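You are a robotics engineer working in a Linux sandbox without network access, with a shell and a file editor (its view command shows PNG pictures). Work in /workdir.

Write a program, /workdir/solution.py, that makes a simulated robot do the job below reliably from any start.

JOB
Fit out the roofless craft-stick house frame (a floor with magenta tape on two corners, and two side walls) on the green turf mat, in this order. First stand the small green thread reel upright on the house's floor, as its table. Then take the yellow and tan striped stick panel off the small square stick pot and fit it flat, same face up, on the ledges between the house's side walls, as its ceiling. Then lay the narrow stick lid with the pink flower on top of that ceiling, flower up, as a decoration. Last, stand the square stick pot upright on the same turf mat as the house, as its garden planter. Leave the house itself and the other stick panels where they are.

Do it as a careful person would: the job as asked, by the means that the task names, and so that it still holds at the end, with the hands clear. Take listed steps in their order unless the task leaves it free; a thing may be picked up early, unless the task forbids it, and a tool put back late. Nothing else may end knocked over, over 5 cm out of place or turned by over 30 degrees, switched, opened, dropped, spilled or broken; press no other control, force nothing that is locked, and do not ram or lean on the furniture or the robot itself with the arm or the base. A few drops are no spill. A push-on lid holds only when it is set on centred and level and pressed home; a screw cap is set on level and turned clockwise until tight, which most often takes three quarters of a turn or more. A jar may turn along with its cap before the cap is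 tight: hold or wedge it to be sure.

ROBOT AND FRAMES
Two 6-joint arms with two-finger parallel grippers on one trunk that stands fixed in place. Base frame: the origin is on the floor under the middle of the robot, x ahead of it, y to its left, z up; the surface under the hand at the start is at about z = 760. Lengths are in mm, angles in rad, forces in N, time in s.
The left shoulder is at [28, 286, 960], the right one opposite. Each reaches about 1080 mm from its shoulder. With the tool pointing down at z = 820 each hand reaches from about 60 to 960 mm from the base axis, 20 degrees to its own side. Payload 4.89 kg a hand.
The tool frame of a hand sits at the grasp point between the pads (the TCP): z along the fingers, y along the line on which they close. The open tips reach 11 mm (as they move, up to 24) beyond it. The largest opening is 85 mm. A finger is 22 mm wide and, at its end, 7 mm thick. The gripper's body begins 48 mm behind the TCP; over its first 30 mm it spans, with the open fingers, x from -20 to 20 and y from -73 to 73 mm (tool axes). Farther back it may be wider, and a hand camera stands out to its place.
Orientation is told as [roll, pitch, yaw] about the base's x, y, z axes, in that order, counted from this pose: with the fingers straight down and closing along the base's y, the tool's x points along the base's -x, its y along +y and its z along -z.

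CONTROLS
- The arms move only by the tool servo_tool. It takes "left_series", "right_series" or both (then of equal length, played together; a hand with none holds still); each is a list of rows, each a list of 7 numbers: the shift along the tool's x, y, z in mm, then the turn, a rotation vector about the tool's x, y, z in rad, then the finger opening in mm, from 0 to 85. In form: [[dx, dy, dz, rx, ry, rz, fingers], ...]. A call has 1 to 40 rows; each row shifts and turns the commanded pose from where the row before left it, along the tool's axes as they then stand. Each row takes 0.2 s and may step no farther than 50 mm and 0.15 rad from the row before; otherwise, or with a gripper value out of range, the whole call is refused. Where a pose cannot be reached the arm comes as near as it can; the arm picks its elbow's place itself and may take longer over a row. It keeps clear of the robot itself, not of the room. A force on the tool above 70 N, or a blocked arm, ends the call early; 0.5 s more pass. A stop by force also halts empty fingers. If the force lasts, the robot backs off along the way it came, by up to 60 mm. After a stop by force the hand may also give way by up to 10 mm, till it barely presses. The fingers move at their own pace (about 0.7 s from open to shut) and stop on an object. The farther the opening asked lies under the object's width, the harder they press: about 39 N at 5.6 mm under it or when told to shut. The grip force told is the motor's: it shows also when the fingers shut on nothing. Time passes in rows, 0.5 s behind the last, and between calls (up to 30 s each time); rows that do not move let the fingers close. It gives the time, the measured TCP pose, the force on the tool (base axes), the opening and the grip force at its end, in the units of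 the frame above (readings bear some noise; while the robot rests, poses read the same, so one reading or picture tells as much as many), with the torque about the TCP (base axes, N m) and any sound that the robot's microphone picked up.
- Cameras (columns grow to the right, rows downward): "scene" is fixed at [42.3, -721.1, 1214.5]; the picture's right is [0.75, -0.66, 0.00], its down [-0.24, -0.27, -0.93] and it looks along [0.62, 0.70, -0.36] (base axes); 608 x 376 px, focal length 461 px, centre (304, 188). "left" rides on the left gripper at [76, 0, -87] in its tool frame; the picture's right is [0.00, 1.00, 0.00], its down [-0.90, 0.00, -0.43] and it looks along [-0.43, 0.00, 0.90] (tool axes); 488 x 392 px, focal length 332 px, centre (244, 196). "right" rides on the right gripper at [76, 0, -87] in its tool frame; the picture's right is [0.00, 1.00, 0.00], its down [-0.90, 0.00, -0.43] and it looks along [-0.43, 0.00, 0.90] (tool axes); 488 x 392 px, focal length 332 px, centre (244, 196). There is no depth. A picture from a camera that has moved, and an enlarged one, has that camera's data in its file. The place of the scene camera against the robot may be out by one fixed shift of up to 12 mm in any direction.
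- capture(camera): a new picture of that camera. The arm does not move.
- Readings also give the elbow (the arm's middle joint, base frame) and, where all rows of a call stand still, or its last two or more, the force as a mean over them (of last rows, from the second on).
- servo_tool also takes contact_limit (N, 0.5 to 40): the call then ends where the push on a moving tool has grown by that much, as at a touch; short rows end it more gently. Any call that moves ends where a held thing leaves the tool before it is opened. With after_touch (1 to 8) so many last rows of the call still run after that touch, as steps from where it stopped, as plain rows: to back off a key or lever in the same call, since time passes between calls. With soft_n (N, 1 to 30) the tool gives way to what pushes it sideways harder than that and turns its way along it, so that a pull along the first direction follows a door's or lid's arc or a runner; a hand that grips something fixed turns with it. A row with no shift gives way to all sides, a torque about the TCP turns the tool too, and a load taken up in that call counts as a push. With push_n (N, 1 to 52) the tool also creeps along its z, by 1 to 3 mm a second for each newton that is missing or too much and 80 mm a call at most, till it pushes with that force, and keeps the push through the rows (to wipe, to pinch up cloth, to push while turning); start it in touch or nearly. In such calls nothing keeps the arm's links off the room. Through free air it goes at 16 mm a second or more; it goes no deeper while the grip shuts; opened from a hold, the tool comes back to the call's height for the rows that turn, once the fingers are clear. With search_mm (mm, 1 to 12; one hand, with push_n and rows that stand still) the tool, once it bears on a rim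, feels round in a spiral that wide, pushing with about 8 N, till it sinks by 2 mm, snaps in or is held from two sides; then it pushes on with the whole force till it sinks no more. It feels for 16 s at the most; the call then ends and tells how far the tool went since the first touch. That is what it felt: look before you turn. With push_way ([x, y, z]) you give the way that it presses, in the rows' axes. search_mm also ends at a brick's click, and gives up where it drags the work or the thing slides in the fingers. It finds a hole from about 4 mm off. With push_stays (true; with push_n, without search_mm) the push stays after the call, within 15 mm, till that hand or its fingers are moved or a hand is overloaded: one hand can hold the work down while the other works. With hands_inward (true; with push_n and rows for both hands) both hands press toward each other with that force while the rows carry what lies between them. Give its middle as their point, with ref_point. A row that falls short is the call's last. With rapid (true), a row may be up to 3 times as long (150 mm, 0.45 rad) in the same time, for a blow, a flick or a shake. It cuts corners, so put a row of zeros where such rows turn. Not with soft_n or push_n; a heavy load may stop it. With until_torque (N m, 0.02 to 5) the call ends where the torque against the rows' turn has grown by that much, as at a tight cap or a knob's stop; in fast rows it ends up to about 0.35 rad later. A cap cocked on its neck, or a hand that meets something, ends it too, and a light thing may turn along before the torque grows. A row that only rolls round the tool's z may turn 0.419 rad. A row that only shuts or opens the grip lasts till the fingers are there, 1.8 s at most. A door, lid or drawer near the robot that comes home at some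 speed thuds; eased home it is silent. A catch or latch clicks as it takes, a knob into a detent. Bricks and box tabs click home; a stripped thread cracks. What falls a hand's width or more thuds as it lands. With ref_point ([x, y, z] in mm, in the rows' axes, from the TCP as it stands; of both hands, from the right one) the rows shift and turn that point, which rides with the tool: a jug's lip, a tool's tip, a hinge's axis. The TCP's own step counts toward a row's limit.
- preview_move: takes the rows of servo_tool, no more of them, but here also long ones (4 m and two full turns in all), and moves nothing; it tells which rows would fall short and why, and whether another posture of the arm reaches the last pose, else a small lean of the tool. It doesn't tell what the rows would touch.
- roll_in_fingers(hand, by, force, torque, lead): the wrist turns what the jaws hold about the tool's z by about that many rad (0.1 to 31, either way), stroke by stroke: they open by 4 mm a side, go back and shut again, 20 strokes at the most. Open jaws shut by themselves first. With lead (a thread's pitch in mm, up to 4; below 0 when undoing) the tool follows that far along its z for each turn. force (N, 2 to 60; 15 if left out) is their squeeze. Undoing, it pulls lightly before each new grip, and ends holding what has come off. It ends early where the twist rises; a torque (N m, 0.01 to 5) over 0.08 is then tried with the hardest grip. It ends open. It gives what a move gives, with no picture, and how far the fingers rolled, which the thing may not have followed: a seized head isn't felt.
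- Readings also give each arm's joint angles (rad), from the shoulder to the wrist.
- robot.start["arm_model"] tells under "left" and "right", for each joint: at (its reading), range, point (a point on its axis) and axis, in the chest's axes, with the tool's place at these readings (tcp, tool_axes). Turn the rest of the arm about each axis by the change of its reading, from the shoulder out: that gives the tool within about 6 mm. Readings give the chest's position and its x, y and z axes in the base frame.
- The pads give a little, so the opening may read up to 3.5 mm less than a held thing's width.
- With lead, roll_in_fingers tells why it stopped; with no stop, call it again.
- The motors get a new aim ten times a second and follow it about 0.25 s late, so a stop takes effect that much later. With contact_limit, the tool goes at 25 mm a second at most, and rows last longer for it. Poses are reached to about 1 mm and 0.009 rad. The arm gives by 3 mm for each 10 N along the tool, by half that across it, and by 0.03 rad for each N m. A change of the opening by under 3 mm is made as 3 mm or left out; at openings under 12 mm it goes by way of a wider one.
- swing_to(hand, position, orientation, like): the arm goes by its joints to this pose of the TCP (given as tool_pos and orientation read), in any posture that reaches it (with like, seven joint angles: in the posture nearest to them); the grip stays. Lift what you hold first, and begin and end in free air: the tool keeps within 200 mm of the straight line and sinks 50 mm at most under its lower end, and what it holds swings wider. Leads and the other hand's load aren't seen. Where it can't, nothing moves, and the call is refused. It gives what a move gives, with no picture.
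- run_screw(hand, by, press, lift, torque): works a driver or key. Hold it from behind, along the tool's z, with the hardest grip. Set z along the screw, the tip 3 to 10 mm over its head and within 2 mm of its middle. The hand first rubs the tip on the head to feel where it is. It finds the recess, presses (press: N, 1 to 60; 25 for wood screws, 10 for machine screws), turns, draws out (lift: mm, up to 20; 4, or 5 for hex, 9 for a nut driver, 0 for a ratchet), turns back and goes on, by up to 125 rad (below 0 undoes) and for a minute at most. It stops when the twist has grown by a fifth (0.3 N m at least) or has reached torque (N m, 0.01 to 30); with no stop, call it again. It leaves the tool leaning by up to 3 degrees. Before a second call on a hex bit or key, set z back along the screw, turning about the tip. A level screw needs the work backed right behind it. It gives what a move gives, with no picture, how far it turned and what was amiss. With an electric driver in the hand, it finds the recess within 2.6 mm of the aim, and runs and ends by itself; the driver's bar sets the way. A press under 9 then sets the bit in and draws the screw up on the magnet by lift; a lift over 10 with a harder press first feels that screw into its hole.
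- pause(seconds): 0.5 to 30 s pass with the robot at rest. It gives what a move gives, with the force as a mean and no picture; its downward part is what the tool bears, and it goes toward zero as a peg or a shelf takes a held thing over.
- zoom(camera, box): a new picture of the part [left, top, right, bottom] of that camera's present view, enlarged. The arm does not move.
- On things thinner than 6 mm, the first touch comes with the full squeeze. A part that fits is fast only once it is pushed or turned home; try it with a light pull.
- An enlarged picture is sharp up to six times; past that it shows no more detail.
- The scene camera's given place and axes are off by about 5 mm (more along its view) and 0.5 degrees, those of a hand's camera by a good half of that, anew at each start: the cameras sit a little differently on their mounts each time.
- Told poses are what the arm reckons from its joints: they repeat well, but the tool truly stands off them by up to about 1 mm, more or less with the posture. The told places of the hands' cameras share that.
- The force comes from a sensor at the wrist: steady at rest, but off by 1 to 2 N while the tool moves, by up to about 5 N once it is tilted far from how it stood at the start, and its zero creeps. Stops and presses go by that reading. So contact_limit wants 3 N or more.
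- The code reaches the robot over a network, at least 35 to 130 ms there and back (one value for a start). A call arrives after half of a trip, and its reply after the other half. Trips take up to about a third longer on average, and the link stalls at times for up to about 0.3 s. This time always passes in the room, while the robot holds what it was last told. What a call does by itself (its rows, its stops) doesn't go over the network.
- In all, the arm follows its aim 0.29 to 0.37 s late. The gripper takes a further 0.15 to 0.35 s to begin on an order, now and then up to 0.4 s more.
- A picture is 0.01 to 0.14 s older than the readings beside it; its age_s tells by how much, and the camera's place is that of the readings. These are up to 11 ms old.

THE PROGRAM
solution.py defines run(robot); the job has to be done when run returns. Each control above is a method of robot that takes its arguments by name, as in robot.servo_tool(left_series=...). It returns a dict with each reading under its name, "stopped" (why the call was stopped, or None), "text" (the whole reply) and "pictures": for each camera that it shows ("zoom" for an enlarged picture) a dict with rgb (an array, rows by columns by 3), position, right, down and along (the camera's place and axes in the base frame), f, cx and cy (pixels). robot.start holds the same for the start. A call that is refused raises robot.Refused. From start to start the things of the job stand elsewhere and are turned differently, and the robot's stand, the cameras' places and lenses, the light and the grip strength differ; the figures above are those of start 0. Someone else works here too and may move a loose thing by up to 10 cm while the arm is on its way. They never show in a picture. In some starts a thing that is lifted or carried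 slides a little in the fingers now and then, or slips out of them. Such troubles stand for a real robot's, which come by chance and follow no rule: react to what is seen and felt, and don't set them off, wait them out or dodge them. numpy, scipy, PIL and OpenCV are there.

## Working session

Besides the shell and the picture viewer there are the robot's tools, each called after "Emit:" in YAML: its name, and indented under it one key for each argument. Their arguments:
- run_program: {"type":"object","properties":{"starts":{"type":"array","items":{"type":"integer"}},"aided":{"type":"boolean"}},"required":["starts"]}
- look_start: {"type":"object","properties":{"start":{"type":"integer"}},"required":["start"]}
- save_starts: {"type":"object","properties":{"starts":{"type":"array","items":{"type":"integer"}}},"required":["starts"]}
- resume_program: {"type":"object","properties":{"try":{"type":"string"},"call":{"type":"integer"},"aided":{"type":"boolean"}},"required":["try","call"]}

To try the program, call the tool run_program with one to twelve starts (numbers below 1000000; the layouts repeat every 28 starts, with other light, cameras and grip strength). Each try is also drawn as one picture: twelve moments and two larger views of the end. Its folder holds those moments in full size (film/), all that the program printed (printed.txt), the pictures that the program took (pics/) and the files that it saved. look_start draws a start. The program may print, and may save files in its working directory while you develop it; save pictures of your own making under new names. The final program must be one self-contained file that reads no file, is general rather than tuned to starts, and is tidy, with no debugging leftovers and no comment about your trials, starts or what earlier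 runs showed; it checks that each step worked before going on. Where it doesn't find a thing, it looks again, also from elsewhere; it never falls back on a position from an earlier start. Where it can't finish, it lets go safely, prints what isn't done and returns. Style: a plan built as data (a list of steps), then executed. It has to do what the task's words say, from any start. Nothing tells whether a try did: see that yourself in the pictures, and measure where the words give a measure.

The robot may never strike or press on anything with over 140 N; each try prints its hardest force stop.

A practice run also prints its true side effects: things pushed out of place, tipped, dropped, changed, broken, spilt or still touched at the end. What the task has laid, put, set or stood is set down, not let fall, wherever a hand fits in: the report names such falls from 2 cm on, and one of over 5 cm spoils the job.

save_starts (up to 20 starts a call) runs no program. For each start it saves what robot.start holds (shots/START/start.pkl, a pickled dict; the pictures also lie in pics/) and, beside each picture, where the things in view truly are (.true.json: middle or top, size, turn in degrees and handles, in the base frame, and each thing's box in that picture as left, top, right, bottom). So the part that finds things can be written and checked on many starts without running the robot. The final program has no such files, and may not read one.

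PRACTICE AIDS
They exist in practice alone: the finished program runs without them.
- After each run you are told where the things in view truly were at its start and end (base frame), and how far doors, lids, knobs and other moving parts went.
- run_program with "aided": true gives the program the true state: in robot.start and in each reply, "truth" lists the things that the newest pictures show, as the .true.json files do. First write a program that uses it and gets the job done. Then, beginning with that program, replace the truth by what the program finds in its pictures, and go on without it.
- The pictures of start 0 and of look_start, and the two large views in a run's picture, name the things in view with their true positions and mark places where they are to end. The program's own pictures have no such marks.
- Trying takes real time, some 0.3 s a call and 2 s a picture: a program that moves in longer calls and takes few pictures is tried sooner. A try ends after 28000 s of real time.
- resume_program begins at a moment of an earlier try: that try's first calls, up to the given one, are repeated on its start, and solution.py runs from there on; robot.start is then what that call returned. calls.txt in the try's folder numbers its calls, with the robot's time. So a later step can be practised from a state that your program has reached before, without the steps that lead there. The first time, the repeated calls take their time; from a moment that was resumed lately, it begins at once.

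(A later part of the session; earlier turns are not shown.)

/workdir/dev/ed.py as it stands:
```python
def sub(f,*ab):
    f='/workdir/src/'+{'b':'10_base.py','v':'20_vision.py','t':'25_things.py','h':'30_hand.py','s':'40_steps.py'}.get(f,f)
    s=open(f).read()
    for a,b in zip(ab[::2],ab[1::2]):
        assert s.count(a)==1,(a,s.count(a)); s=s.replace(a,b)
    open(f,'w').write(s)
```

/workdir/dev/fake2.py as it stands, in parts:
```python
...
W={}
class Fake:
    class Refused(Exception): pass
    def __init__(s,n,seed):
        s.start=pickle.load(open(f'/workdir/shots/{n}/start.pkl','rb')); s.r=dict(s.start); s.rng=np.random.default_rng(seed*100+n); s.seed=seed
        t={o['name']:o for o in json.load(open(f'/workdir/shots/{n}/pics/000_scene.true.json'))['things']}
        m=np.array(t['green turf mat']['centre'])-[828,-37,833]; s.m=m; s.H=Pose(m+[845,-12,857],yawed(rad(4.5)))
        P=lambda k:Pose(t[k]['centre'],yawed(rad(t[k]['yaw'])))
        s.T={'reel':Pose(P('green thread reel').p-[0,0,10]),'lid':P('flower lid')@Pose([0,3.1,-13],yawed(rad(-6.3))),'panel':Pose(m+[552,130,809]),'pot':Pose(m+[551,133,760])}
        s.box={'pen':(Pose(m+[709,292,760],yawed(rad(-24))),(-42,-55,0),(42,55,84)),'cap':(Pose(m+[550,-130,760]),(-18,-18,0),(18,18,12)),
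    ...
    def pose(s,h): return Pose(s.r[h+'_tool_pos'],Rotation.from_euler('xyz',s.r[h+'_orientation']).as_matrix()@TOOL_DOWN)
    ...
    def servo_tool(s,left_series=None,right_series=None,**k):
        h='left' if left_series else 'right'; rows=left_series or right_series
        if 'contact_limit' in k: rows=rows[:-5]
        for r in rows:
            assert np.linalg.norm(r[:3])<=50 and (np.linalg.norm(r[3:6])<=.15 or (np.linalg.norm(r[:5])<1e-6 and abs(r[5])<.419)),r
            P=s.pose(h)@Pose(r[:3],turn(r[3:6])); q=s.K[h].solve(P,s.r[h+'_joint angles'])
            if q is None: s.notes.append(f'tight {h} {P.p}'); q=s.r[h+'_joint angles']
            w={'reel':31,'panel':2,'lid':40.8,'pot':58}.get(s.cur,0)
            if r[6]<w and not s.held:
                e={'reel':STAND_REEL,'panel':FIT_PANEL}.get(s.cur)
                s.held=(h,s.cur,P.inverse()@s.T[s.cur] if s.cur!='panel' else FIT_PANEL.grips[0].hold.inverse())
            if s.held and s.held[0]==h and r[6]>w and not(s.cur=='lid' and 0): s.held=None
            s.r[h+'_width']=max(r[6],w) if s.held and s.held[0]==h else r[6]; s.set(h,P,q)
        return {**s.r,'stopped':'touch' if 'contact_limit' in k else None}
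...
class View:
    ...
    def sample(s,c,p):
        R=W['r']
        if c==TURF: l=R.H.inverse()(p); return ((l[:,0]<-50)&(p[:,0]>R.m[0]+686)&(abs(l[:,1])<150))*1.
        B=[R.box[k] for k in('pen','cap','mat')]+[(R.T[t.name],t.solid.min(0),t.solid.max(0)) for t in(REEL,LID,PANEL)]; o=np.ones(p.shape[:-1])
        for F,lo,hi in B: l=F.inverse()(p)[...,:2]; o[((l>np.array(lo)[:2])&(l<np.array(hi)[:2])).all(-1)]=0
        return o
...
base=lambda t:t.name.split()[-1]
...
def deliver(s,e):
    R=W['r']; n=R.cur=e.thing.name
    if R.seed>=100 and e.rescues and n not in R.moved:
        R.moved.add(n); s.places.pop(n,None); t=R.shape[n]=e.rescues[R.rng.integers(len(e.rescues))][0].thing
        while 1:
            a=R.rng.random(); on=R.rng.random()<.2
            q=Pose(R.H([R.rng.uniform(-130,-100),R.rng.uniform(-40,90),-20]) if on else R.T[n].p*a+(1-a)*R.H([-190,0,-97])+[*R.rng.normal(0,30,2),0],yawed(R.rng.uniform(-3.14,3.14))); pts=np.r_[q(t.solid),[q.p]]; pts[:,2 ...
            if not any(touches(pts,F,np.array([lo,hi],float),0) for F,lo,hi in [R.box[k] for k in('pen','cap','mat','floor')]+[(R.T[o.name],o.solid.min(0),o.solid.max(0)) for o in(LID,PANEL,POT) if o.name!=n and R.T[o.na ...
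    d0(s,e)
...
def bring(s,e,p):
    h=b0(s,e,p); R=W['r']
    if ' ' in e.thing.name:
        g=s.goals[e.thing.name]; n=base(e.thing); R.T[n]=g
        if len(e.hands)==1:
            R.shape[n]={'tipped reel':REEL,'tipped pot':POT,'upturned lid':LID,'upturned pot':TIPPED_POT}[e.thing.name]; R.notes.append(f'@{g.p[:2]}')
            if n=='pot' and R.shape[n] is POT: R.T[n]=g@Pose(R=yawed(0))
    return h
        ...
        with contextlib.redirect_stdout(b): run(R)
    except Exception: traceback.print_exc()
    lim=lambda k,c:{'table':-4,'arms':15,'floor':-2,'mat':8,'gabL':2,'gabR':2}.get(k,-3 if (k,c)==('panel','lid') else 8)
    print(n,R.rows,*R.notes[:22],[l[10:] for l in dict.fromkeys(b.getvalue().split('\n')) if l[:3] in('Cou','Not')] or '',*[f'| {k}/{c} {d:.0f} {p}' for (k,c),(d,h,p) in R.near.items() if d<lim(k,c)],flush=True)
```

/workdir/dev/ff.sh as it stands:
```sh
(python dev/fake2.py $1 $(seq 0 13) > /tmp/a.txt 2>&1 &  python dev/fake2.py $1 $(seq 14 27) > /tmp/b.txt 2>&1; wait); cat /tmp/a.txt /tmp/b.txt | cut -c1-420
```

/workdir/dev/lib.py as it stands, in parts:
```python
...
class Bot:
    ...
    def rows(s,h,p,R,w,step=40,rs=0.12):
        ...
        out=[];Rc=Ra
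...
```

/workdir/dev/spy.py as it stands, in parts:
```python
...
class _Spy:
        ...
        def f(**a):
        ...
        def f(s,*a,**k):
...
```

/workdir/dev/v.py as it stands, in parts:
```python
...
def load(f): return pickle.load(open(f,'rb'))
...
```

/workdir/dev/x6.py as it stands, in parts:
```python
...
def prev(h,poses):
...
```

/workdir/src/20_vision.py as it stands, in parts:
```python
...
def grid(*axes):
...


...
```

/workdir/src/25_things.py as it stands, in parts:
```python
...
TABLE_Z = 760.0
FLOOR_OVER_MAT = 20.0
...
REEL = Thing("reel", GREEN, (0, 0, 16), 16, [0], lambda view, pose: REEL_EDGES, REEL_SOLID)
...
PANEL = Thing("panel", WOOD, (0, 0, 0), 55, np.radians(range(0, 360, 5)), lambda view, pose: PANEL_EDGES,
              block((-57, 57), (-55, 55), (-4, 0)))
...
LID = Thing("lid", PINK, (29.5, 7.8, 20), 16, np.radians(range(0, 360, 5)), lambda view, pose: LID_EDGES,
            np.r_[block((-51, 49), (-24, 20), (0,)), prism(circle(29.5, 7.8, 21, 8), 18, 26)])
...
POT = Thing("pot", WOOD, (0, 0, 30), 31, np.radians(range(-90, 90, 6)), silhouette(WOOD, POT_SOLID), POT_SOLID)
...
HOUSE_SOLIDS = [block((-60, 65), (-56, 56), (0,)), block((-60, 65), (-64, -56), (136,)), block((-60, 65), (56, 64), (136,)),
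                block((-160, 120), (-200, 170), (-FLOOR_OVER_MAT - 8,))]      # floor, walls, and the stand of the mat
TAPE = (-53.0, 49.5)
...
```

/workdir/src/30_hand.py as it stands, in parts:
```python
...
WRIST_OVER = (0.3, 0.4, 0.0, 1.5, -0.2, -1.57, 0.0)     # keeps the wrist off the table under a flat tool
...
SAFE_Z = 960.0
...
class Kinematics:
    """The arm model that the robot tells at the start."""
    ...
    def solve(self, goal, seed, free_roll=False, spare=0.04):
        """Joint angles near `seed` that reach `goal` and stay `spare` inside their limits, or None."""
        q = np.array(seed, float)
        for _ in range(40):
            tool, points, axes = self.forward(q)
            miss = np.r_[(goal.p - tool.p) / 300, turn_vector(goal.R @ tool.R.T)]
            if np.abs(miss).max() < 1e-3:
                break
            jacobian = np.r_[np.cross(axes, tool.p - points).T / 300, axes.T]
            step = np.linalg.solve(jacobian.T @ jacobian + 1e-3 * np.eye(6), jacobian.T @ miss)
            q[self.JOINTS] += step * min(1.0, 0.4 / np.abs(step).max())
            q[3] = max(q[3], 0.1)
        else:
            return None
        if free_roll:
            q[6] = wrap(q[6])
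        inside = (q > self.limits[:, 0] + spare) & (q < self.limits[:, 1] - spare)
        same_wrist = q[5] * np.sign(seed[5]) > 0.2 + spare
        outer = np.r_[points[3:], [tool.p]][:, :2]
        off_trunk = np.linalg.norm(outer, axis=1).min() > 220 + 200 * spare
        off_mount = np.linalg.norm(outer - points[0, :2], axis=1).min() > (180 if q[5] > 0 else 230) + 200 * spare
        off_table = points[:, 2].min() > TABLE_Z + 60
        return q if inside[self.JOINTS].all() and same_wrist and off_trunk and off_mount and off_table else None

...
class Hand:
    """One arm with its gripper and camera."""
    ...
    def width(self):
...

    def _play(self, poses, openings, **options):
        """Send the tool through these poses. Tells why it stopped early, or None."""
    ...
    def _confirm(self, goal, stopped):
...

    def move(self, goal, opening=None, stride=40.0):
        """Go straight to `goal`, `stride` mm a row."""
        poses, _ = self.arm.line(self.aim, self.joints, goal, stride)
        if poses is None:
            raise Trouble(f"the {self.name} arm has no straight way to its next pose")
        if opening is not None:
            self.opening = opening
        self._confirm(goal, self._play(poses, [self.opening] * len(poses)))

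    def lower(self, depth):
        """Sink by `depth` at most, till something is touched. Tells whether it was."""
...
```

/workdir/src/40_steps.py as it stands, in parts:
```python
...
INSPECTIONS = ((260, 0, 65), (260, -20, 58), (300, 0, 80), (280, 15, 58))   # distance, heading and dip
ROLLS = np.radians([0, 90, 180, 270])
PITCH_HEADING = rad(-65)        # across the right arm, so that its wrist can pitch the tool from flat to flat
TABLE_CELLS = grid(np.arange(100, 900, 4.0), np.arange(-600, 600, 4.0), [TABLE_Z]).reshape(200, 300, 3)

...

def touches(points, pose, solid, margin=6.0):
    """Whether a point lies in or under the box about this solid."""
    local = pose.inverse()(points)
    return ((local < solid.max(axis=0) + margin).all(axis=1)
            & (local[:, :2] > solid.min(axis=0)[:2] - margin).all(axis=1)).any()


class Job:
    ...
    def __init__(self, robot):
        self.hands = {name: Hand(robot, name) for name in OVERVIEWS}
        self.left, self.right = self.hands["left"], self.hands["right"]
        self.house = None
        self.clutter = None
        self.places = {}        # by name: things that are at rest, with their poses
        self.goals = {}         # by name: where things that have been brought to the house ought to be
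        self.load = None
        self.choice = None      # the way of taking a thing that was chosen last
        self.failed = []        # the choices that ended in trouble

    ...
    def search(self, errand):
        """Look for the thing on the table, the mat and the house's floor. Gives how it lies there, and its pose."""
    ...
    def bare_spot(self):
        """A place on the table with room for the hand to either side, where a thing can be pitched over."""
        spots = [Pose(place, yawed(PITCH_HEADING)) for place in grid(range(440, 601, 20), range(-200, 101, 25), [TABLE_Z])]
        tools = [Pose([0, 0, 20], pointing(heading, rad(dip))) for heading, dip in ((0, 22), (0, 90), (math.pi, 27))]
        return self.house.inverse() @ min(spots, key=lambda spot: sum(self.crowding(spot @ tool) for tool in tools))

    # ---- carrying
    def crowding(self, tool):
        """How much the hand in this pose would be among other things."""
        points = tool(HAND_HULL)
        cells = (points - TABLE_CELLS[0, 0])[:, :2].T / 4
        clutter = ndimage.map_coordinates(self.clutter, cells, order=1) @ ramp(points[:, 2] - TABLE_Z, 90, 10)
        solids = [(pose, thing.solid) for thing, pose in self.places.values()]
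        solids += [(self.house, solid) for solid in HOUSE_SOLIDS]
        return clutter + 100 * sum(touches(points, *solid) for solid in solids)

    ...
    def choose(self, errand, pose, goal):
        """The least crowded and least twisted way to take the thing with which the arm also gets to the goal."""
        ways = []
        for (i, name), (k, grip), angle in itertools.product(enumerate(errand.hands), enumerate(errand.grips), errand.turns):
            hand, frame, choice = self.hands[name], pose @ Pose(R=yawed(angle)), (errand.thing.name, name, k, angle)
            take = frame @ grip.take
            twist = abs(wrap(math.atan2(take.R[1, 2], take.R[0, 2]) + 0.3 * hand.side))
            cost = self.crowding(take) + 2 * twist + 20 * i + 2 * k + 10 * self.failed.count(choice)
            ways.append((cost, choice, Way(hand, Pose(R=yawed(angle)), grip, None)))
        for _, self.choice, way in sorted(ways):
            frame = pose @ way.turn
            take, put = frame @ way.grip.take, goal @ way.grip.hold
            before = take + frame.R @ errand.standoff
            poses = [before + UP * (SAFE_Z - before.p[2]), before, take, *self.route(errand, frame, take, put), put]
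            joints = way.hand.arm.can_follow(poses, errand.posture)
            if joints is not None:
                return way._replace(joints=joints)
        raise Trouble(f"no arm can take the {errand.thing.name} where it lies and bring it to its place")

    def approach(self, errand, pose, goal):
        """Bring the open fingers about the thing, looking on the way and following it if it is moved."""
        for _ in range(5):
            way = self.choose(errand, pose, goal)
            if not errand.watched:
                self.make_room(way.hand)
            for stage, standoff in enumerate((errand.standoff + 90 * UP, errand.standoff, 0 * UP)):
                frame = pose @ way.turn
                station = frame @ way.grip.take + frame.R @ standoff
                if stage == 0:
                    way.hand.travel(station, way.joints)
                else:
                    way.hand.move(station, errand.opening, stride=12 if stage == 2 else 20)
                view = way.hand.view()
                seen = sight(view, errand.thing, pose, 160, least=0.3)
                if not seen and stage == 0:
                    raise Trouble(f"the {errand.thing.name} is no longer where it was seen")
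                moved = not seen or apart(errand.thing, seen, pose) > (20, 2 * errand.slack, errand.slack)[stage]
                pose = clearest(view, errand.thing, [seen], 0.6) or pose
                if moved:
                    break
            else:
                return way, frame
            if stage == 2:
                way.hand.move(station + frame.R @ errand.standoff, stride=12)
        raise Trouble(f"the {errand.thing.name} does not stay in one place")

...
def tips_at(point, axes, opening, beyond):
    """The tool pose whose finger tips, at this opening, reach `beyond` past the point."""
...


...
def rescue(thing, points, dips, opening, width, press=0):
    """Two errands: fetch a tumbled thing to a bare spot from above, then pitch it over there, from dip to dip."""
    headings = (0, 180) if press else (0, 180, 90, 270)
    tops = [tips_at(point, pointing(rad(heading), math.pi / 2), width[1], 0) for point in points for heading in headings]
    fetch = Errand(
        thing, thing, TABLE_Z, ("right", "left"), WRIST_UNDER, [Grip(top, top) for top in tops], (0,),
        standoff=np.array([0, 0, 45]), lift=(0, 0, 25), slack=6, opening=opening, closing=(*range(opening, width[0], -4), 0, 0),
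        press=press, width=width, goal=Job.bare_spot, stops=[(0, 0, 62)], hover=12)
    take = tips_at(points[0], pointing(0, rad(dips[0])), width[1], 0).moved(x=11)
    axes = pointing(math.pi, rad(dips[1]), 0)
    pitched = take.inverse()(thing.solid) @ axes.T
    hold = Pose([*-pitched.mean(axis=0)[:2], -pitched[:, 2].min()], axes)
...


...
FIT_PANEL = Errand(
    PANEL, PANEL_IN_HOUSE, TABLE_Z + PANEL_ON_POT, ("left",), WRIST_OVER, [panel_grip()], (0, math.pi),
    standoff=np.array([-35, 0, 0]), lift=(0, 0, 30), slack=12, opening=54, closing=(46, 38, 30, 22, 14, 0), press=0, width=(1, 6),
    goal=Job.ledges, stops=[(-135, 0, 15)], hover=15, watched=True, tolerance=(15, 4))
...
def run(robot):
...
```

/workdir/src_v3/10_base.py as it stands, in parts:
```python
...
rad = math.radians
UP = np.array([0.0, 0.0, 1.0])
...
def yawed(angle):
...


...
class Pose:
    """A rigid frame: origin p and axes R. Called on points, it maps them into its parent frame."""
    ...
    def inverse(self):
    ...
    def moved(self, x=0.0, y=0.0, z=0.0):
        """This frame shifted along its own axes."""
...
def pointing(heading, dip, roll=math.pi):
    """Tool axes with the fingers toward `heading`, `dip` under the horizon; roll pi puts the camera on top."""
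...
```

```bash
cd /workdir && cat > dev/pv.py <<'E'
exec(open('/workdir/dev/v.py').read())
import re
D=pickle.load(open('runs/032_start32/prev.pkl','rb'))
K=Kinematics(pickle.load(open('shots/32/start.pkl','rb')),'left')
def seg(p,a,b):
    t=np.clip((p-a)@(b-a)/((b-a)@(b-a)),0,1); return np.linalg.norm(p-a-t*(b-a))
R=[]
for n,q,P,p,Rm,k,t in D:
    if n!='left': continue
    bad='fall short' in t; rows=re.search(r'short: rows? ([^(]*)',t).group(1) if bad else ''
    m=np.linalg.norm(np.r_[P[3:],[p]][:,:2]-P[0,:2],axis=1)
    if bad or m.min()<235: R.append((m.min(),f"{'BAD' if bad else 'ok '} {rows[:14]}/{k} q{q[[0,1,3,4,5,6]]} m{m.round()} z{P[3:,2].round()} up {[round(seg(x,P[1],P[2])) for x in P[3:]]}"))
for r in sorted(R): print(r[1])
q=K.solve(Pose([552,230,809])@FIT_PANEL.grips[0].take+[-35,0,0],WRIST_OVER,True,0) if 'FIT_PANEL' in dir() else None
E
python dev/pv.py
```

```text
BAD 6, 7, 8 /8 q[-1.39  1.3   2.47 -0.63 -1.01 -2.97] m[181. 225. 200. 267.] z[757. 757. 825.] up [261, 246, 159]
BAD 5, 6 /6 q[-0.98  0.22  2.69  0.32 -0.54 -0.95] m[182. 226. 252. 377.] z[993. 993. 897.] up [199, 171, 160]
BAD 8 /8 q[-0.81  0.94  2.62 -0.73 -0.46 -2.76] m[185. 229. 246. 353.] z[851. 851. 924.] up [221, 198, 135]
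ok  /6 q[ 0.53 -0.2   2.57  0.44 -1.58  0.  ] m[187. 230. 280. 401.] z[1095. 1095.  966.] up [232, 212, 246]
ok  /9 q[-0.05  0.21  2.67  0.82 -2.07  0.25] m[192. 234. 239. 333.] z[997. 997. 867.] up [207, 180, 247]
ok  /6 q[-0.92  0.45  2.67  0.81 -0.45 -0.69] m[192. 234. 273. 406.] z[952. 952. 848.] up [205, 178, 211]
BAD 6, 7 /7 q[-1.22  0.92  2.6  -0.62 -0.94 -2.79] m[193. 235. 206. 278.] z[853. 853. 894.] up [225, 203, 111]
ok  /6 q[-0.21 -0.21  2.55  0.47 -1.38 -0.06] m[193. 235. 300. 431.] z[1104. 1104.  980.] up [239, 221, 259]
ok  /5 q[-0.02  0.28  2.66  0.96 -1.44 -0.06] m[195. 237. 287. 411.] z[985. 985. 854.] up [208, 182, 268]
ok  /5 q[ 0.26 -0.15  2.57  0.58 -1.65  0.02] m[197. 238. 296. 420.] z[1086. 1086.  964.] up [234, 215, 267]
ok  /7 q[ 0.6   0.13  2.64  0.96 -2.16  0.13] m[198. 239. 266. 369.] z[1017. 1017.  900.] up [214, 190, 268]
ok  /5 q[ 0.05 -0.11  2.58  0.42 -0.82 -0.34] m[198. 239. 296. 430.] z[1076. 1076.  954.] up [231, 210, 226]
ok  /8 q[-0.27 -0.12  2.57  0.7  -1.45 -0.02] m[199. 240. 315. 448.] z[1079. 1079.  963.] up [233, 213, 279]
ok  /7 q[ 0.53 -0.21  2.52  0.37 -2.23  0.23] m[200. 240. 248. 342.] z[1111. 1111.  989.] up [246, 229, 247]
ok  /3 q[ 0.03 -0.28  2.48  0.13 -1.22 -0.18] m[200. 241. 289. 414.] z[1138. 1138. 1006.] up [258, 243, 241]
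ok  /3 q[-0.41 -0.2   2.52  0.2  -0.59 -0.47] m[202. 243. 293. 427.] z[1109. 1109.  994.] up [246, 229, 215]
ok  /3 q[-0.55 -0.13  2.56  0.3  -0.55 -0.49] m[202. 243. 292. 426.] z[1086. 1086.  973.] up [237, 218, 210]
ok  /7 q[-0.2   0.21  2.64  0.85 -1.59  0.01] m[203. 243. 284. 402.] z[1000. 1000.  867.] up [215, 191, 268]
ok  /5 q[ 0.37  0.02  2.6   0.64 -1.85  0.12] m[204. 244. 273. 383.] z[1045. 1045.  915.] up [225, 203, 257]
ok  /7 q[ 0.23 -0.1   2.56  0.37 -0.88 -0.35] m[204. 244. 296. 427.] z[1077. 1077.  952.] up [235, 215, 228]
ok  /10 q[-0.02 -0.16  2.53  0.56 -2.04  0.11] m[205. 245. 283. 392.] z[1098. 1098.  980.] up [244, 226, 273]
ok  /4 q[-0.58 -0.04  2.58  0.18 -0.71 -0.65] m[206. 246. 278. 402.] z[1061. 1061.  945.] up [231, 211, 196]
BAD 6 /6 q[-1.25  0.47  2.63 -0.31 -0.42 -1.86] m[209. 248. 247. 365.] z[947. 947. 934.] up [217, 193, 137]
ok  /6 q[ 0.41 -0.28  2.44  0.04 -2.12  0.31] m[210. 249. 244. 334.] z[1151. 1151. 1021.] up [268, 256, 244]
ok  /5 q[-0.1   0.06  2.59  0.54 -0.83 -0.38] m[210. 249. 299. 431.] z[1039. 1039.  915.] up [227, 206, 235]
BAD 7 /7 q[-0.78  1.01  2.52 -0.47 -0.69 -2.56] m[210. 249. 232. 322.] z[824. 824. 859.] up [246, 229, 158]
ok  /8 q[-1.27  1.03  2.5  -0.75 -1.   -2.9 ] m[214. 252. 211. 265.] z[816. 816. 873.] up [251, 235, 137]
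ok  /6 q[-0.63  0.47  2.62  0.66 -0.52 -0.79] m[211. 250. 277. 405.] z[948. 948. 845.] up [218, 195, 219]
ok  /6 q[-0.05  0.29  2.62  0.83 -0.67 -0.41] m[212. 250. 304. 437.] z[986. 986. 869.] up [220, 197, 247]
ok  /4 q[-0.44  0.17  2.61  0.33 -0.48 -0.82] m[212. 251. 277. 405.] z[1013. 1013.  914.] up [223, 201, 190]
BAD 6, 7, 8, 9, 10/10 q[-1.63  0.99  2.42 -0.87 -1.2  -2.97] m[253. 286. 212. 223.] z[814. 814. 865.] up [274, 263, 155]
ok  /8 q[-1.36  0.85  2.57 -0.02 -0.43 -1.9 ] m[212. 251. 248. 365.] z[862. 862. 852.] up [234, 214, 173]
BAD 6 /6 q[-0.68  0.55  2.61 -0.54 -0.48 -2.19] m[214. 252. 246. 355.] z[931. 931. 945.] up [221, 199, 134]
ok  /3 q[-0.26 -0.19  2.48  0.02 -0.72 -0.56] m[215. 253. 290. 417.] z[1120. 1120. 1001.] up [258, 243, 216]
BAD 6 /6 q[-0.89  0.67  2.6  -0.69 -0.69 -2.51] m[215. 253. 233. 322.] z[904. 904. 933.] up [226, 204, 125]
ok  /7 q[-1.21  1.11  2.46 -0.35 -0.35 -2.39] m[216. 254. 258. 371.] z[793. 793. 839.] up [261, 247, 191]
ok  /5 q[ 0.38 -0.21  2.45  0.21 -1.44 -0.06] m[217. 255. 300. 422.] z[1132. 1132.  999.] up [264, 251, 265]
ok  /7 q[ 0.5  -0.15  2.49  0.42 -1.24 -0.12] m[219. 257. 321. 453.] z[1109. 1109.  983.] up [256, 241, 276]
ok  /10 q[-0.14  0.45  2.6   1.18 -1.94  0.11] m[221. 258. 297. 410.] z[952. 952. 829.] up [225, 204, 312]
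ok  /6 q[ 0.35  0.16  2.58  0.85 -1.33 -0.08] m[221. 259. 323. 455.] z[1020. 1020.  895.] up [231, 210, 290]
BAD 9 /9 q[-0.34  0.61  2.59 -0.62 -0.23 -2.26] m[221. 259. 265. 386.] z[917. 917. 962.] up [228, 207, 153]
ok  /7 q[-0.19  0.36  2.59  1.05 -1.55 -0.01] m[224. 261. 317. 443.] z[973. 973. 846.] up [227, 206, 308]
BAD 12 /12 q[ 0.69  0.41  2.34 -0.29 -2.76  1.46] m[318. 345. 226. 245.] z[987. 987. 940.] up [292, 283, 223]
ok  /6 q[ 0.37  0.31  2.58  0.95 -1.4  -0.07] m[227. 263. 320. 448.] z[985. 985. 856.] up [230, 210, 301]
ok  /8 q[ 0.54  0.06  2.54  0.73 -1.14 -0.13] m[227. 263. 333. 469.] z[1047. 1047.  925.] up [241, 222, 288]
BAD 6, 7, 8 /8 q[-1.53  0.84  2.53 -0.99 -0.81 -2.9 ] m[229. 266. 239. 301.] z[861. 861. 930.] up [245, 228, 136]
ok  /6 q[ 0.59 -0.1   2.47  0.22 -2.2   0.37] m[230. 266. 254. 339.] z[1102. 1102.  974.] up [260, 245, 251]
ok  /8 q[-1.37  0.94  2.49 -0.51 -0.69 -2.5 ] m[231. 267. 241. 325.] z[835. 835. 862.] up [254, 239, 167]
ok  /4 q[-0.3   0.39  2.57  0.94 -0.65 -0.36] m[232. 268. 324. 458.] z[968. 968. 851.] up [233, 213, 277]
ok  /9 q[ 0.06  0.36  2.57  0.84 -2.12  0.28] m[232. 268. 270. 363.] z[975. 975. 846.] up [233, 213, 287]
ok  /7 q[-0.5   0.72  2.54  0.06 -0.2  -1.64] m[232. 268. 266. 393.] z[890. 890. 877.] up [240, 222, 181]
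BAD 13, 14 /14 q[ 0.67  0.51  2.31 -0.57 -2.87  1.82] m[333. 359. 232. 241.] z[961. 961. 959.] up [301, 294, 211]
ok  /5 q[ 0.29 -0.02  2.5   0.69 -1.69  0.02] m[233. 268. 332. 459.] z[1077. 1077.  958.] up [253, 237, 309]
ok  /6 q[ 0.69  0.19  2.55  0.58 -2.17  0.36] m[233. 269. 258. 343.] z[1016. 1016.  887.] up [238, 219, 263]
BAD 9 /9 q[-1.    0.88  2.45 -0.99 -0.99 -2.92] m[254. 287. 234. 269.] z[847. 847. 907.] up [265, 251, 147]
ok  /9 q[-0.62  0.51  2.56 -1.04 -0.54 -2.62] m[234. 270. 258. 350.] z[940. 940. 994.] up [235, 216, 147]
ok  /11 q[-0.88  1.28  2.32 -0.89 -0.92 -3.  ] m[235. 270. 236. 281.] z[732. 732. 811.] up [298, 290, 198]
BAD 12 /12 q[ 0.71  0.57  2.27 -0.4  -2.65  1.69] m[347. 372. 247. 249.] z[942. 942. 906.] up [310, 304, 241]
```

```bash
cd /workdir && cat > /tmp/e.py <<'E'
exec(open('/workdir/dev/ed.py').read())
sub('h','''        off_mount = np.linalg.norm(outer - points[0, :2], axis=1).min() > (180 if q[5] > 0 else 230) + 200 * spare
''','''        off_mount = (np.linalg.norm(outer - points[0, :2], axis=1) - [180, 180, 250, 180]).min() > 200 * spare
''')
E
python /tmp/e.py; bash dev/ff.sh 0 | grep -E "\[.[a-z]|\||swing"; cat > /tmp/d.py <<'E'
import sys; sys.argv=['x','100']; __name__='x'
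exec(open('/workdir/dev/fake2.py').read())
m0=Hand.move
def mv(s,goal,*a,**k):
    try: m0(s,goal,*a,**k)
    except Trouble:
        print(s.name,s.aim.p,goal.p,np.round(s.joints,2).tolist(),[f.name for f in traceback.extract_stack()][-5:-1],s.arm.solve(goal,s.joints),file=sys.stderr); raise
Hand.move=mv
W['r']=R=Fake(1,100); run(R)
E
python /tmp/d.py 2>&1 | head -12 | cut -c1-250
```

```text
12 589 re:r30 pa:l0 li:r42/1 po:l7  | cap/reel 6 [ 650. -192.  783.]
left [396. -19. 913.] [393. -77. 823.] [0.71, 0.2, 0.0, 2.12, 0.27, -1.66, 0.05] ['deliver', 'bring', 'bring', 'approach'] [ 1.  1.  0.  1. -1. -3.  2.]
left [386. -55. 913.] [ 422. -101.  823.] [1.08, 0.61, 0.0, 1.56, -0.31, -2.53, 0.82] ['deliver', 'bring', 'bring', 'approach'] None
left [386. -55. 913.] [333. -59. 940.] [1.08, 0.61, 0.0, 1.56, -0.31, -2.53, 0.82] ['<module>', 'run', 'stand_down'] None
left [402. -12. 913.] [389. -68. 823.] [0.57, 0.17, 0.0, 2.16, 0.27, -1.38, -0.1] ['deliver', 'bring', 'bring', 'approach'] [ 1.  1.  0.  1. -1. -3.  1.]
left [388. -64. 913.] [ 431. -103.  823.] [1.11, 0.77, 0.0, 1.35, -0.64, -2.63, 1.15] ['deliver', 'bring', 'bring', 'approach'] None
left [336. -78. 960.] [ 418.  231. 1020.] [1.21, 0.75, 0.0, 1.29, -0.89, -2.66, 1.35] ['stand_down', 'park', 'travel', 'cross'] [ 1. -0.  0.  2. -0. -2.  0.]
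left [409.  -6. 913.] [387. -59. 823.] [0.43, 0.18, 0.0, 2.15, 0.23, -1.1, -0.26] ['deliver', 'bring', 'bring', 'approach'] [ 1.  1.  0.  1. -0. -3.  1.]
left [417.  -1. 913.] [386. -50. 823.] [0.31, 0.23, 0.0, 2.1, 0.12, -0.86, -0.46] ['deliver', 'bring', 'bring', 'approach'] [ 1.  1.  0.  2.  0. -2.  1.]
Could not stand the reel on the house's floor: the left arm has no straight way to its next pose
Could not stand the reel on the house's floor: the left arm has no straight way to its next pose
Could not stand the reel on the house's floor: the left arm has no straight way to its next pose
Could not stand the reel on the house's floor: the left arm has no straight way to its next pose
```

```bash
cd /workdir && cat > /tmp/e.py <<'E'
exec(open('/workdir/dev/ed.py').read())
sub('../dev/fake2.py',"if n=='pot' and R.shape[n] is POT: R.T[n]=g@Pose(R=yawed(0))","if n=='reel': R.T[n]=Pose(g.p)",
"R.notes.append(f'<{t.name} {R.H.inverse()(q.p)}>')","R.notes.append(f'<{t.name[0]}{n} {R.H.inverse()(q.p)}>'.replace('.','').replace('  ',' '))",
"{'table':-4,","{'table':-5,")
sub('s','''        spots = [Pose(place, yawed(PITCH_HEADING)) for place in grid(range(440, 601, 20), range(-200, 101, 25), [TABLE_Z])]
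        tools = [Pose([0, 0, 20], pointing(heading, rad(dip))) for heading, dip in ((0, 22), (0, 90), (math.pi, 27))]
        return self.house.inverse() @ min(spots, key=lambda spot: sum(self.crowding(spot @ tool) for tool in tools))
''','''        middle = Pose([520, -40, TABLE_Z], yawed(PITCH_HEADING))
        tools = [Pose([0, 0, 20], pointing(heading, rad(dip))) for heading, dip in ((0, 22), (0, 90), (math.pi, 27))]
        best = min(grid(range(-80, 81, 20), range(-160, 141, 20), [0]),
                   key=lambda shift: sum(self.crowding(middle @ tool + shift) for tool in tools) + np.linalg.norm(shift) / 50)
        return self.house.inverse() @ (middle + best)
''')
E
python /tmp/e.py; bash dev/ff.sh 100
```

```text
0 1459 <treel [-324 -27 -97]> ti:r-119 ti:r-65 @[ 440. -140.] re:l-40 pa:l0 <ulid [-408 -149 -97]> up:r-100 up:r-65 @[560.   0.] li:r-65/0 <tpot [-247 127 -97]> ti:r49 ti:r-65 @[560.   0.] po:l-58  | pot/lid -20 [542.  42. 779.] | mat/lid 7 [599. -82. 858.]
Traceback (most recent call last):
  File "/workdir/dev/fake2.py", line 113, in <module>
    with contextlib.redirect_stdout(b): run(R)
                                        ~~~^^^
  File "<string>", line 429, in run
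  File "/workdir/dev/fake2.py", line 93, in deliver
    d0(s,e)
    ~~^^^^^
  File "<string>", line 299, in deliver
  File "<string>", line 290, in locate
  File "/workdir/dev/fake2.py", line 96, in bring
    h=b0(s,e,p); R=W['r']
  File "<string>", line 274, in bring
  File "<string>", line 201, in approach
  File "<string>", line 209, in travel
  File "<string>", line 195, in cross
  File "<string>", line 180, in swing
  File "/workdir/dev/fake2.py", line 57, in swing_to
    P=Pose(position,Rotation.from_euler('xyz',orientation).as_matrix()@TOOL_DOWN); q=s.K[hand].solve(P,like,True); assert q is not None
                                                                                                                          ^^^^^^^^^^^^^
AssertionError
1 677 <treel [-231  16 -97]> ti:r-71 ti:r-65 @[480. -20.] re:l-20 pa:l0 <ulid [-100  45 -20]> up:r103  | mat/reel 6 [663.  36. 787.]
2 1636 <treel [-374 175 -97]> ti:r68 ti:r-65 @[520. -40.] re:l-20 pa:l0 <ulid [-309 -266 -97]> up:r7 up:r-65 @[520. -40.] li:r-65/2 <upot [-210 104 -97]> up:r-64 up:r-65 @[520. -40.] ti:r-65 @[520. -40.] po:l-58  | panel/reel 5 [559. 183. 787.] | mat/pot -6 [727. 125. 808.]
3 1535 <treel [-220 -131 -97]> ti:r23 ti:r-65 @[480. -20.] re:l-20 pa:l0 <ulid [-238 -122 -97]> up:r-96 up:r-65 @[480. -20.] li:r-65/0 <tpot [-202  9 -97]> ti:r102 ti:r-65 @[480. -20.] po:l-58  | mat/reel 7 [ 686. -110.  787.] | mat/lid -2 [672. -73. 787.] | Lmat/pot 7 [693.  31. 810.]
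4 1484 <treel [-262 -14 -97]> ti:r106 ti:r-65 @[460. -60.] re:l-30 pa:l0 <ulid [-298 -51 -97]> up:r-142 up:r-65 @[440. -60.] li:r-65/0 <tpot [-280 159 -97]> ti:r-2 ti:r-65 @[460. -60.] po:l-58 
5 1538 <treel [-200  19 -97]> ti:r6 ti:r-65 @[520. -40.] re:l-20 pa:l0 <ulid [-308 -124 -97]> up:r-68 up:r-65 @[500. -40.] li:r-65/2 <tpot [-235  75 -97]> ti:r-168 ti:r-65 @[520. -40.] po:l-58  | cap/lid -1 [638. -81. 782.] | Lcap/lid 5 [638. -81. 795.]
6 1472 <treel [-221 -28 -97]> ti:r-17 ti:r-65 @[ 460. -180.] re:l-20 pa:l0 <ulid [-260 -35 -97]> up:r95 up:r-65 @[440.   0.] li:r-65/0 <tpot [-108  65 -20]> ti:r-99 ti:r-65 @[440.   0.] po:l-58  | cap/lid 1 [590. -47. 787.] | Lcap/lid 7 [590. -47. 795.]
7 1498 <treel [-118  63 -20]> ti:l-25 ti:r-65 @[480. -20.] re:l-20 pa:l0 <ulid [-263 -185 -97]> up:r162 up:r-65 @[480. -20.] li:r-65/0 <tpot [-210  11 -97]> ti:r4 ti:r-65 @[480. -20.] po:l-58  | mat/reel 4 [772.  92. 864.] | Lmat/reel 1 [772.  92. 864.]
8 1486 <treel [-302 -16 -97]> ti:r155 ti:r-65 @[440. -20.] re:l-30 pa:l0 <ulid [-282 -153 -97]> up:r35 up:r-65 @[440. -80.] li:r-65/0 <tpot [-261 118 -97]> ti:r24 ti:r-65 @[440.   0.] po:l-58 
9 1622 <treel [-269  1 -97]> ti:r94 ti:r-65 @[480. -20.] re:l-20 pa:l0 <ulid [-257 -148 -97]> up:r-33 up:r-65 @[480. -20.] li:r-65/0 <upot [-110 -22 -20]> up:l129 up:r-65 @[480. -20.] ti:r-65 @[480. -20.] po:l-58  | Lcap/lid 2 [ 626. -112.  795.] | gabR/pot 0 [787.   8. 863.] | wallR/pot 0 [787.   8. 863.] | mat/pot 6 [787.   8. 863.]
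Traceback (most recent call last):
  File "/workdir/dev/fake2.py", line 113, in <module>
    with contextlib.redirect_stdout(b): run(R)
                                        ~~~^^^
  File "<string>", line 429, in run
  File "/workdir/dev/fake2.py", line 93, in deliver
    d0(s,e)
    ~~^^^^^
  File "<string>", line 299, in deliver
  File "<string>", line 290, in locate
  File "/workdir/dev/fake2.py", line 96, in bring
    h=b0(s,e,p); R=W['r']
  File "<string>", line 274, in bring
  File "<string>", line 201, in approach
  File "<string>", line 209, in travel
  File "<string>", line 195, in cross
  File "<string>", line 180, in swing
  File "/workdir/dev/fake2.py", line 57, in swing_to
    P=Pose(position,Rotation.from_euler('xyz',orientation).as_matrix()@TOOL_DOWN); q=s.K[hand].solve(P,like,True); assert q is not None
                                                                                                                          ^^^^^^^^^^^^^
AssertionError
10 1211 <treel [-108  89 -20]> ti:l163 ti:r-65 @[440. -60.] re:l-30 pa:l0 <ulid [-264 -30 -97]> up:r-1 up:r-65 @[520. -40.] li:r-65/2 <upot [-128 -18 -20]> up:r-81  | mat/reel 4 [830. 119. 864.] | Lmat/reel 1 [830. 119. 864.] | lid/reel 3 [448. -77. 789.]
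Traceback (most recent call last):
  File "/workdir/dev/fake2.py", line 113, in <module>
    with contextlib.redirect_stdout(b): run(R)
                                        ~~~^^^
  File "<string>", line 429, in run
  File "/workdir/dev/fake2.py", line 93, in deliver
    d0(s,e)
    ~~^^^^^
  File "<string>", line 299, in deliver
  File "<string>", line 290, in locate
  File "/workdir/dev/fake2.py", line 96, in bring
    h=b0(s,e,p); R=W['r']
  File "<string>", line 274, in bring
  File "<string>", line 201, in approach
  File "<string>", line 209, in travel
  File "<string>", line 195, in cross
  File "<string>", line 180, in swing
  File "/workdir/dev/fake2.py", line 57, in swing_to
    P=Pose(position,Rotation.from_euler('xyz',orientation).as_matrix()@TOOL_DOWN); q=s.K[hand].solve(P,like,True); assert q is not None
                                                                                                                          ^^^^^^^^^^^^^
AssertionError
11 1205 <treel [-341 -81 -97]> ti:r16 ti:r-65 @[480. -40.] re:l-20 pa:l0 <ulid [-289 -251 -97]> up:r95 up:r-65 @[520. -40.] li:r-65/2 <upot [-123 -28 -20]> up:r-25  | cap/reel 1 [612. -70. 787.]
Traceback (most recent call last):
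  File "/workdir/dev/fake2.py", line 113, in <module>
    with contextlib.redirect_stdout(b): run(R)
                                        ~~~^^^
  File "<string>", line 429, in run
  File "/workdir/dev/fake2.py", line 93, in deliver
    d0(s,e)
    ~~^^^^^
  File "<string>", line 299, in deliver
  File "<string>", line 290, in locate
  File "/workdir/dev/fake2.py", line 96, in bring
    h=b0(s,e,p); R=W['r']
  File "<string>", line 274, in bring
  File "<string>", line 201, in approach
  File "<string>", line 209, in travel
  File "<string>", line 195, in cross
  File "<string>", line 180, in swing
  File "/workdir/dev/fake2.py", line 57, in swing_to
    P=Pose(position,Rotation.from_euler('xyz',orientation).as_matrix()@TOOL_DOWN); q=s.K[hand].solve(P,like,True); assert q is not None
                                                                                                                          ^^^^^^^^^^^^^
AssertionError
12 162 <treel [-104 -27 -20]> ti:r-97 
Traceback (most recent call last):
  File "/workdir/dev/fake2.py", line 113, in <module>
    with contextlib.redirect_stdout(b): run(R)
                                        ~~~^^^
  File "<string>", line 429, in run
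  File "/workdir/dev/fake2.py", line 93, in deliver
    d0(s,e)
    ~~^^^^^
  File "<string>", line 299, in deliver
  File "<string>", line 290, in locate
  File "/workdir/dev/fake2.py", line 96, in bring
    h=b0(s,e,p); R=W['r']
  File "<string>", line 274, in bring
  File "<string>", line 201, in approach
  File "<string>", line 209, in travel
  File "<string>", line 195, in cross
  File "<string>", line 180, in swing
  File "/workdir/dev/fake2.py", line 57, in swing_to
    P=Pose(position,Rotation.from_euler('xyz',orientation).as_matrix()@TOOL_DOWN); q=s.K[hand].solve(P,like,True); assert q is not None
                                                                                                                          ^^^^^^^^^^^^^
AssertionError
13 134 <treel [-125  60 -20]> ti:r-145 
14 1587 <treel [-180 -10 -97]> ti:r-80 ti:r-65 @[480. -20.] re:l-20 pa:l0 <ulid [-493 -284 -97]> up:r-55 up:r-65 @[480. -20.] li:r-65/0 <upot [-247  83 -97]> up:r21 up:r-65 @[480. -20.] ti:r-65 @[480. -20.] po:l-58  | mat/reel -3 [716.  14. 810.] | Lmat/reel 3 [716.  14. 800.]
15 1427 <treel [-234  55 -97]> ti:r-161 ti:r-65 @[440.   0.] re:l-30 pa:l0 <ulid [-196 -97 -97]> up:r-103 up:r-65 @[440.   0.] li:r-65/0 <tpot [-229  93 -97]> ti:r169 ti:r-65 @[440.   0.] po:l-58  | mat/lid -33 [666. -45. 784.] | Lmat/lid 0 [666. -45. 795.]
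16 1584 <treel [-197 -21 -97]> ti:r-81 ti:r-65 @[480. -20.] re:l-20 pa:l0 <ulid [-316 -334 -97]> up:r-86 up:r-65 @[480. -20.] li:r-65/0 <upot [-234  98 -97]> up:r-118 up:r-65 @[480. -20.] ti:r-65 @[480. -20.] po:l-58  | mat/reel 6 [700.   2. 787.]
17 1489 <treel [-403 -86 -97]> ti:r-65 ti:r-65 @[460. -60.] re:l-30 pa:l0 <ulid [-269 -114 -97]> up:r-92 up:r-65 @[520. -40.] li:r-65/5 <tpot [-216 140 -97]> ti:l-88 ti:r-65 @[520. -40.] po:l-58  | cap/lid -5 [689. -17. 785.]
Traceback (most recent call last):
  File "/workdir/dev/fake2.py", line 113, in <module>
    with contextlib.redirect_stdout(b): run(R)
                                        ~~~^^^
  File "<string>", line 429, in run
  File "/workdir/dev/fake2.py", line 93, in deliver
    d0(s,e)
    ~~^^^^^
  File "<string>", line 299, in deliver
  File "<string>", line 290, in locate
  File "/workdir/dev/fake2.py", line 96, in bring
    h=b0(s,e,p); R=W['r']
  File "<string>", line 274, in bring
  File "<string>", line 201, in approach
  File "<string>", line 209, in travel
  File "<string>", line 195, in cross
  File "<string>", line 180, in swing
  File "/workdir/dev/fake2.py", line 57, in swing_to
    P=Pose(position,Rotation.from_euler('xyz',orientation).as_matrix()@TOOL_DOWN); q=s.K[hand].solve(P,like,True); assert q is not None
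                                                                                                                          ^^^^^^^^^^^^^
AssertionError
18 681 <treel [-277 -40 -97]> ti:r179 ti:r-65 @[480. -20.] re:l-20 pa:l0 <ulid [-110  78 -20]> up:r-128  | cap/reel 4 [622. -74. 787.]
19 1484 <treel [-377 129 -97]> ti:r-151 ti:r-65 @[480. -20.] re:l-20 pa:l0 <ulid [-392 -251 -97]> up:r-139 up:r-65 @[480.   0.] li:r-65/0 <tpot [-256  54 -97]> ti:r-162 ti:r-65 @[480. -20.] po:l-58 
20 1558 <treel [-211 -27 -97]> ti:r57 ti:r-65 @[480. -20.] re:l-20 pa:l0 <ulid [-305 -171 -97]> up:r-112 up:r-65 @[460. -40.] li:r-65/0 <tpot [-291 163 -97]> ti:r71 ti:r-65 @[480. -20.] po:l-58  | mat/reel -2 [687.  -5. 787.] | cap/lid 7 [ 618. -129.  787.]
21 1661 <treel [-205  52 -97]> ti:r57 ti:r-65 @[ 460. -200.] re:l-20 pa:l0 <ulid [-364 -70 -97]> up:r-161 up:r-65 @[600.  80.] li:r-65/0 <upot [-121 -39 -20]> up:l112 up:r-65 @[480. -20.] ti:r-65 @[480. -20.] po:l-58  | mat/reel -2 [686.  74. 787.] | Lcap/lid 2 [543. -60. 795.] | pot/lid -21 [582. 122. 782.] | mat/pot 6 [778. -10. 863.]
22 1526 <treel [-332  22 -97]> ti:r63 ti:r-65 @[460. 100.] re:l-20 pa:l0 <ulid [-237 -81 -97]> up:r68 up:r-65 @[480. -20.] li:r-65/0 <tpot [-287  73 -97]> ti:r151 ti:r-65 @[480. -20.] po:l-58  | mat/lid 8 [661. -65. 787.] | cap/lid 6 [661. -65. 787.]
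23 1611 <treel [-268  33 -97]> ti:r66 ti:r-65 @[520.  20.] re:r20 pa:l0 <ulid [-364 -87 -97]> up:r-96 up:r-65 @[460. -60.] li:r-65/1 <upot [-289 132 -97]> up:r79 up:r-65 @[520. -40.] ti:r-65 @[520. -40.] po:l-58  | cap/lid 3 [594. -97. 787.]
24 1610 <treel [-177  16 -97]> ti:r127 ti:r-65 @[480. -40.] re:l-20 pa:l0 <ulid [-535 -249 -97]> up:r-59 up:r-65 @[480. -40.] li:r-65/0 <upot [-203  31 -97]> up:r97 up:r-65 @[480. -40.] ti:r-65 @[480. -40.] po:l-58  | mat/reel -30 [718. -10. 787.] | Lmat/reel 0 [718. -10. 800.]
25 1478 <treel [-338  71 -97]> ti:r-86 ti:r-65 @[ 540. -160.] re:l-10 pa:l0 <ulid [-124 -17 -20]> up:r-55 up:r-65 @[460. -60.] li:r-65/0 <tpot [-222  40 -97]> ti:r-82 ti:r-65 @[460. -60.] po:l-58  | wallR/lid 8 [707.  87. 859.] | mat/lid -1 [707.  87. 859.] | Lmat/lid 1 [707.  87. 859.]
Traceback (most recent call last):
  File "/workdir/dev/fake2.py", line 113, in <module>
    with contextlib.redirect_stdout(b): run(R)
                                        ~~~^^^
  File "<string>", line 429, in run
  File "/workdir/dev/fake2.py", line 93, in deliver
    d0(s,e)
    ~~^^^^^
  File "<string>", line 299, in deliver
  File "<string>", line 290, in locate
  File "/workdir/dev/fake2.py", line 96, in bring
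    h=b0(s,e,p); R=W['r']
  File "<string>", line 274, in bring
  File "<string>", line 201, in approach
  File "<string>", line 209, in travel
  File "<string>", line 195, in cross
  File "<string>", line 180, in swing
  File "/workdir/dev/fake2.py", line 57, in swing_to
    P=Pose(position,Rotation.from_euler('xyz',orientation).as_matrix()@TOOL_DOWN); q=s.K[hand].solve(P,like,True); assert q is not None
                                                                                                                          ^^^^^^^^^^^^^
AssertionError
26 136 <treel [-104  30 -20]> ti:r74 
Traceback (most recent call last):
  File "/workdir/dev/fake2.py", line 113, in <module>
    with contextlib.redirect_stdout(b): run(R)
                                        ~~~^^^
  File "<string>", line 429, in run
  File "/workdir/dev/fake2.py", line 93, in deliver
    d0(s,e)
    ~~^^^^^
  File "<string>", line 299, in deliver
  File "<string>", line 290, in locate
  File "/workdir/dev/fake2.py", line 96, in bring
    h=b0(s,e,p); R=W['r']
  File "<string>", line 274, in bring
  File "<string>", line 201, in approach
  File "<string>", line 209, in travel
  File "<string>", line 195, in cross
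  File "<string>", line 180, in swing
  File "/workdir/dev/fake2.py", line 57, in swing_to
    P=Pose(position,Rotation.from_euler('xyz',orientation).as_matrix()@TOOL_DOWN); q=s.K[hand].solve(P,like,True); assert q is not None
                                                                                                                          ^^^^^^^^^^^^^
AssertionError
27 135 <treel [-104  24 -20]> ti:r57 
```

```bash
cd /workdir && cat > /tmp/e.py <<'E'
exec(open('/workdir/dev/ed.py').read())
sub('../dev/fake2.py',"for t in(REEL,LID,PANEL)]; o=","for t in R.shape.values() for t in [t._replace(name=base(t))]]; o=",
"except Exception: traceback.print_exc()","except Exception as x: print('EXC',repr(x),[f.name for f in traceback.extract_tb(x.__traceback__)][-5:])",
"    print(n,R.rows,*R.notes[:22],","    if R.seed>=100: R.notes=[x for x in R.notes if x[0]=='<' or x[:2] in('sw','tig')]; lim=lambda k,c:{'table':-5,'arms':15,'floor':-2}.get(k,-3 if (k,c)==('panel','lid') else 0)\n    if R.seed<100 or 'Could' in b.getvalue() or any(d<lim(k,c) for (k,c),(d,h,p) in R.near.items()): print(n,R.rows,*R.notes[:22],",
"        if 'contact_limit' in k: rows=rows[:-5]\n","        if k.get('contact_limit',9)>5: k={}\n        if 'contact_limit' in k: rows=rows[:-5]\n")
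sub('s','''def touches(points, pose, solid, margin=6.0):
    """Whether a point lies in or under the box about this solid."""
    local = pose.inverse()(points)
    return ((local < solid.max(axis=0) + margin).all(axis=1)
            & (local[:, :2] > solid.min(axis=0)[:2] - margin).all(axis=1)).any()
''','''def intrusion(points, pose, solid, margin=8.0):
    """How deep these points lie in or under the box about this solid."""
    local = pose.inverse()(points)
    return max(0.0, np.c_[solid.max(axis=0) - local, (local - solid.min(axis=0))[:, :2]].min(axis=1).max() + margin)
''','clutter + 100 * sum(touches(points, *solid) for solid in solids)','clutter + 15 * sum(intrusion(points, *solid) for solid in solids)',
'''            poses = [before + UP * (SAFE_Z - before.p[2]), before,''','''            poses = [before + UP * max(SAFE_Z - before.p[2], LOOK_FROM), before,''',
'errand.standoff + 90 * UP','errand.standoff + LOOK_FROM * UP',
'ROLLS = np.radians([0, 90, 180, 270])\n','ROLLS = np.radians([0, 90, 180, 270])\nLOOK_FROM = 90.0                # how high over its way in the hand halts for a look\n',
'''                else:
                    way.hand.move(station, errand.opening, stride=12 if stage == 2 else 20)
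''','''                elif stage == 1:
                    way.hand.move(station, errand.opening, stride=20)
                else:
                    way.hand.move(station, stride=5, contact_limit=10)
''',
'''    tops = [tips_at(point, pointing(rad(heading), math.pi / 2), width[1], 0) for point in points for heading in headings]
''','''    tops = [tips_at(point, pointing(rad(heading), rad(dip)), width[1], 0).moved(x=11)
            for dip in (85, 65) for point in points for heading in headings]
''',
'''(-200, 170), (-FLOOR_OVER_MAT - 8,))''' if 0 else 'self.choice = None  ','self.choice = None  ')
sub('t','(-FLOOR_OVER_MAT - 8,)','(-FLOOR_OVER_MAT,)')
sub('h','def move(self, goal, opening=None, stride=40.0):','def move(self, goal, opening=None, stride=40.0, **options):',
'self._confirm(goal, self._play(poses, [self.opening] * len(poses)))\n\n    def lower','self._confirm(goal, self._play(poses, [self.opening] * len(poses), **options))\n\n    def lower')
sub('../dev/fake2.py','class Fake:','''def touches(p,F,s,m): return intrusion(p,F,s,m)>0
class Fake:''')
E
python /tmp/e.py; grep -n "moved(x=11" src/40_steps.py
```

```text
367:    pose = tips_at([-36, 0, 0], pointing(0, rad(dip), rad(roll)), 52, 0).moved(x=11 if roll else -11)
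380:    tops = [tips_at(point, pointing(rad(heading), rad(dip)), width[1], 0).moved(x=11)
386:    take = tips_at(points[0], pointing(0, rad(dips[0])), width[1], 0).moved(x=11)
```

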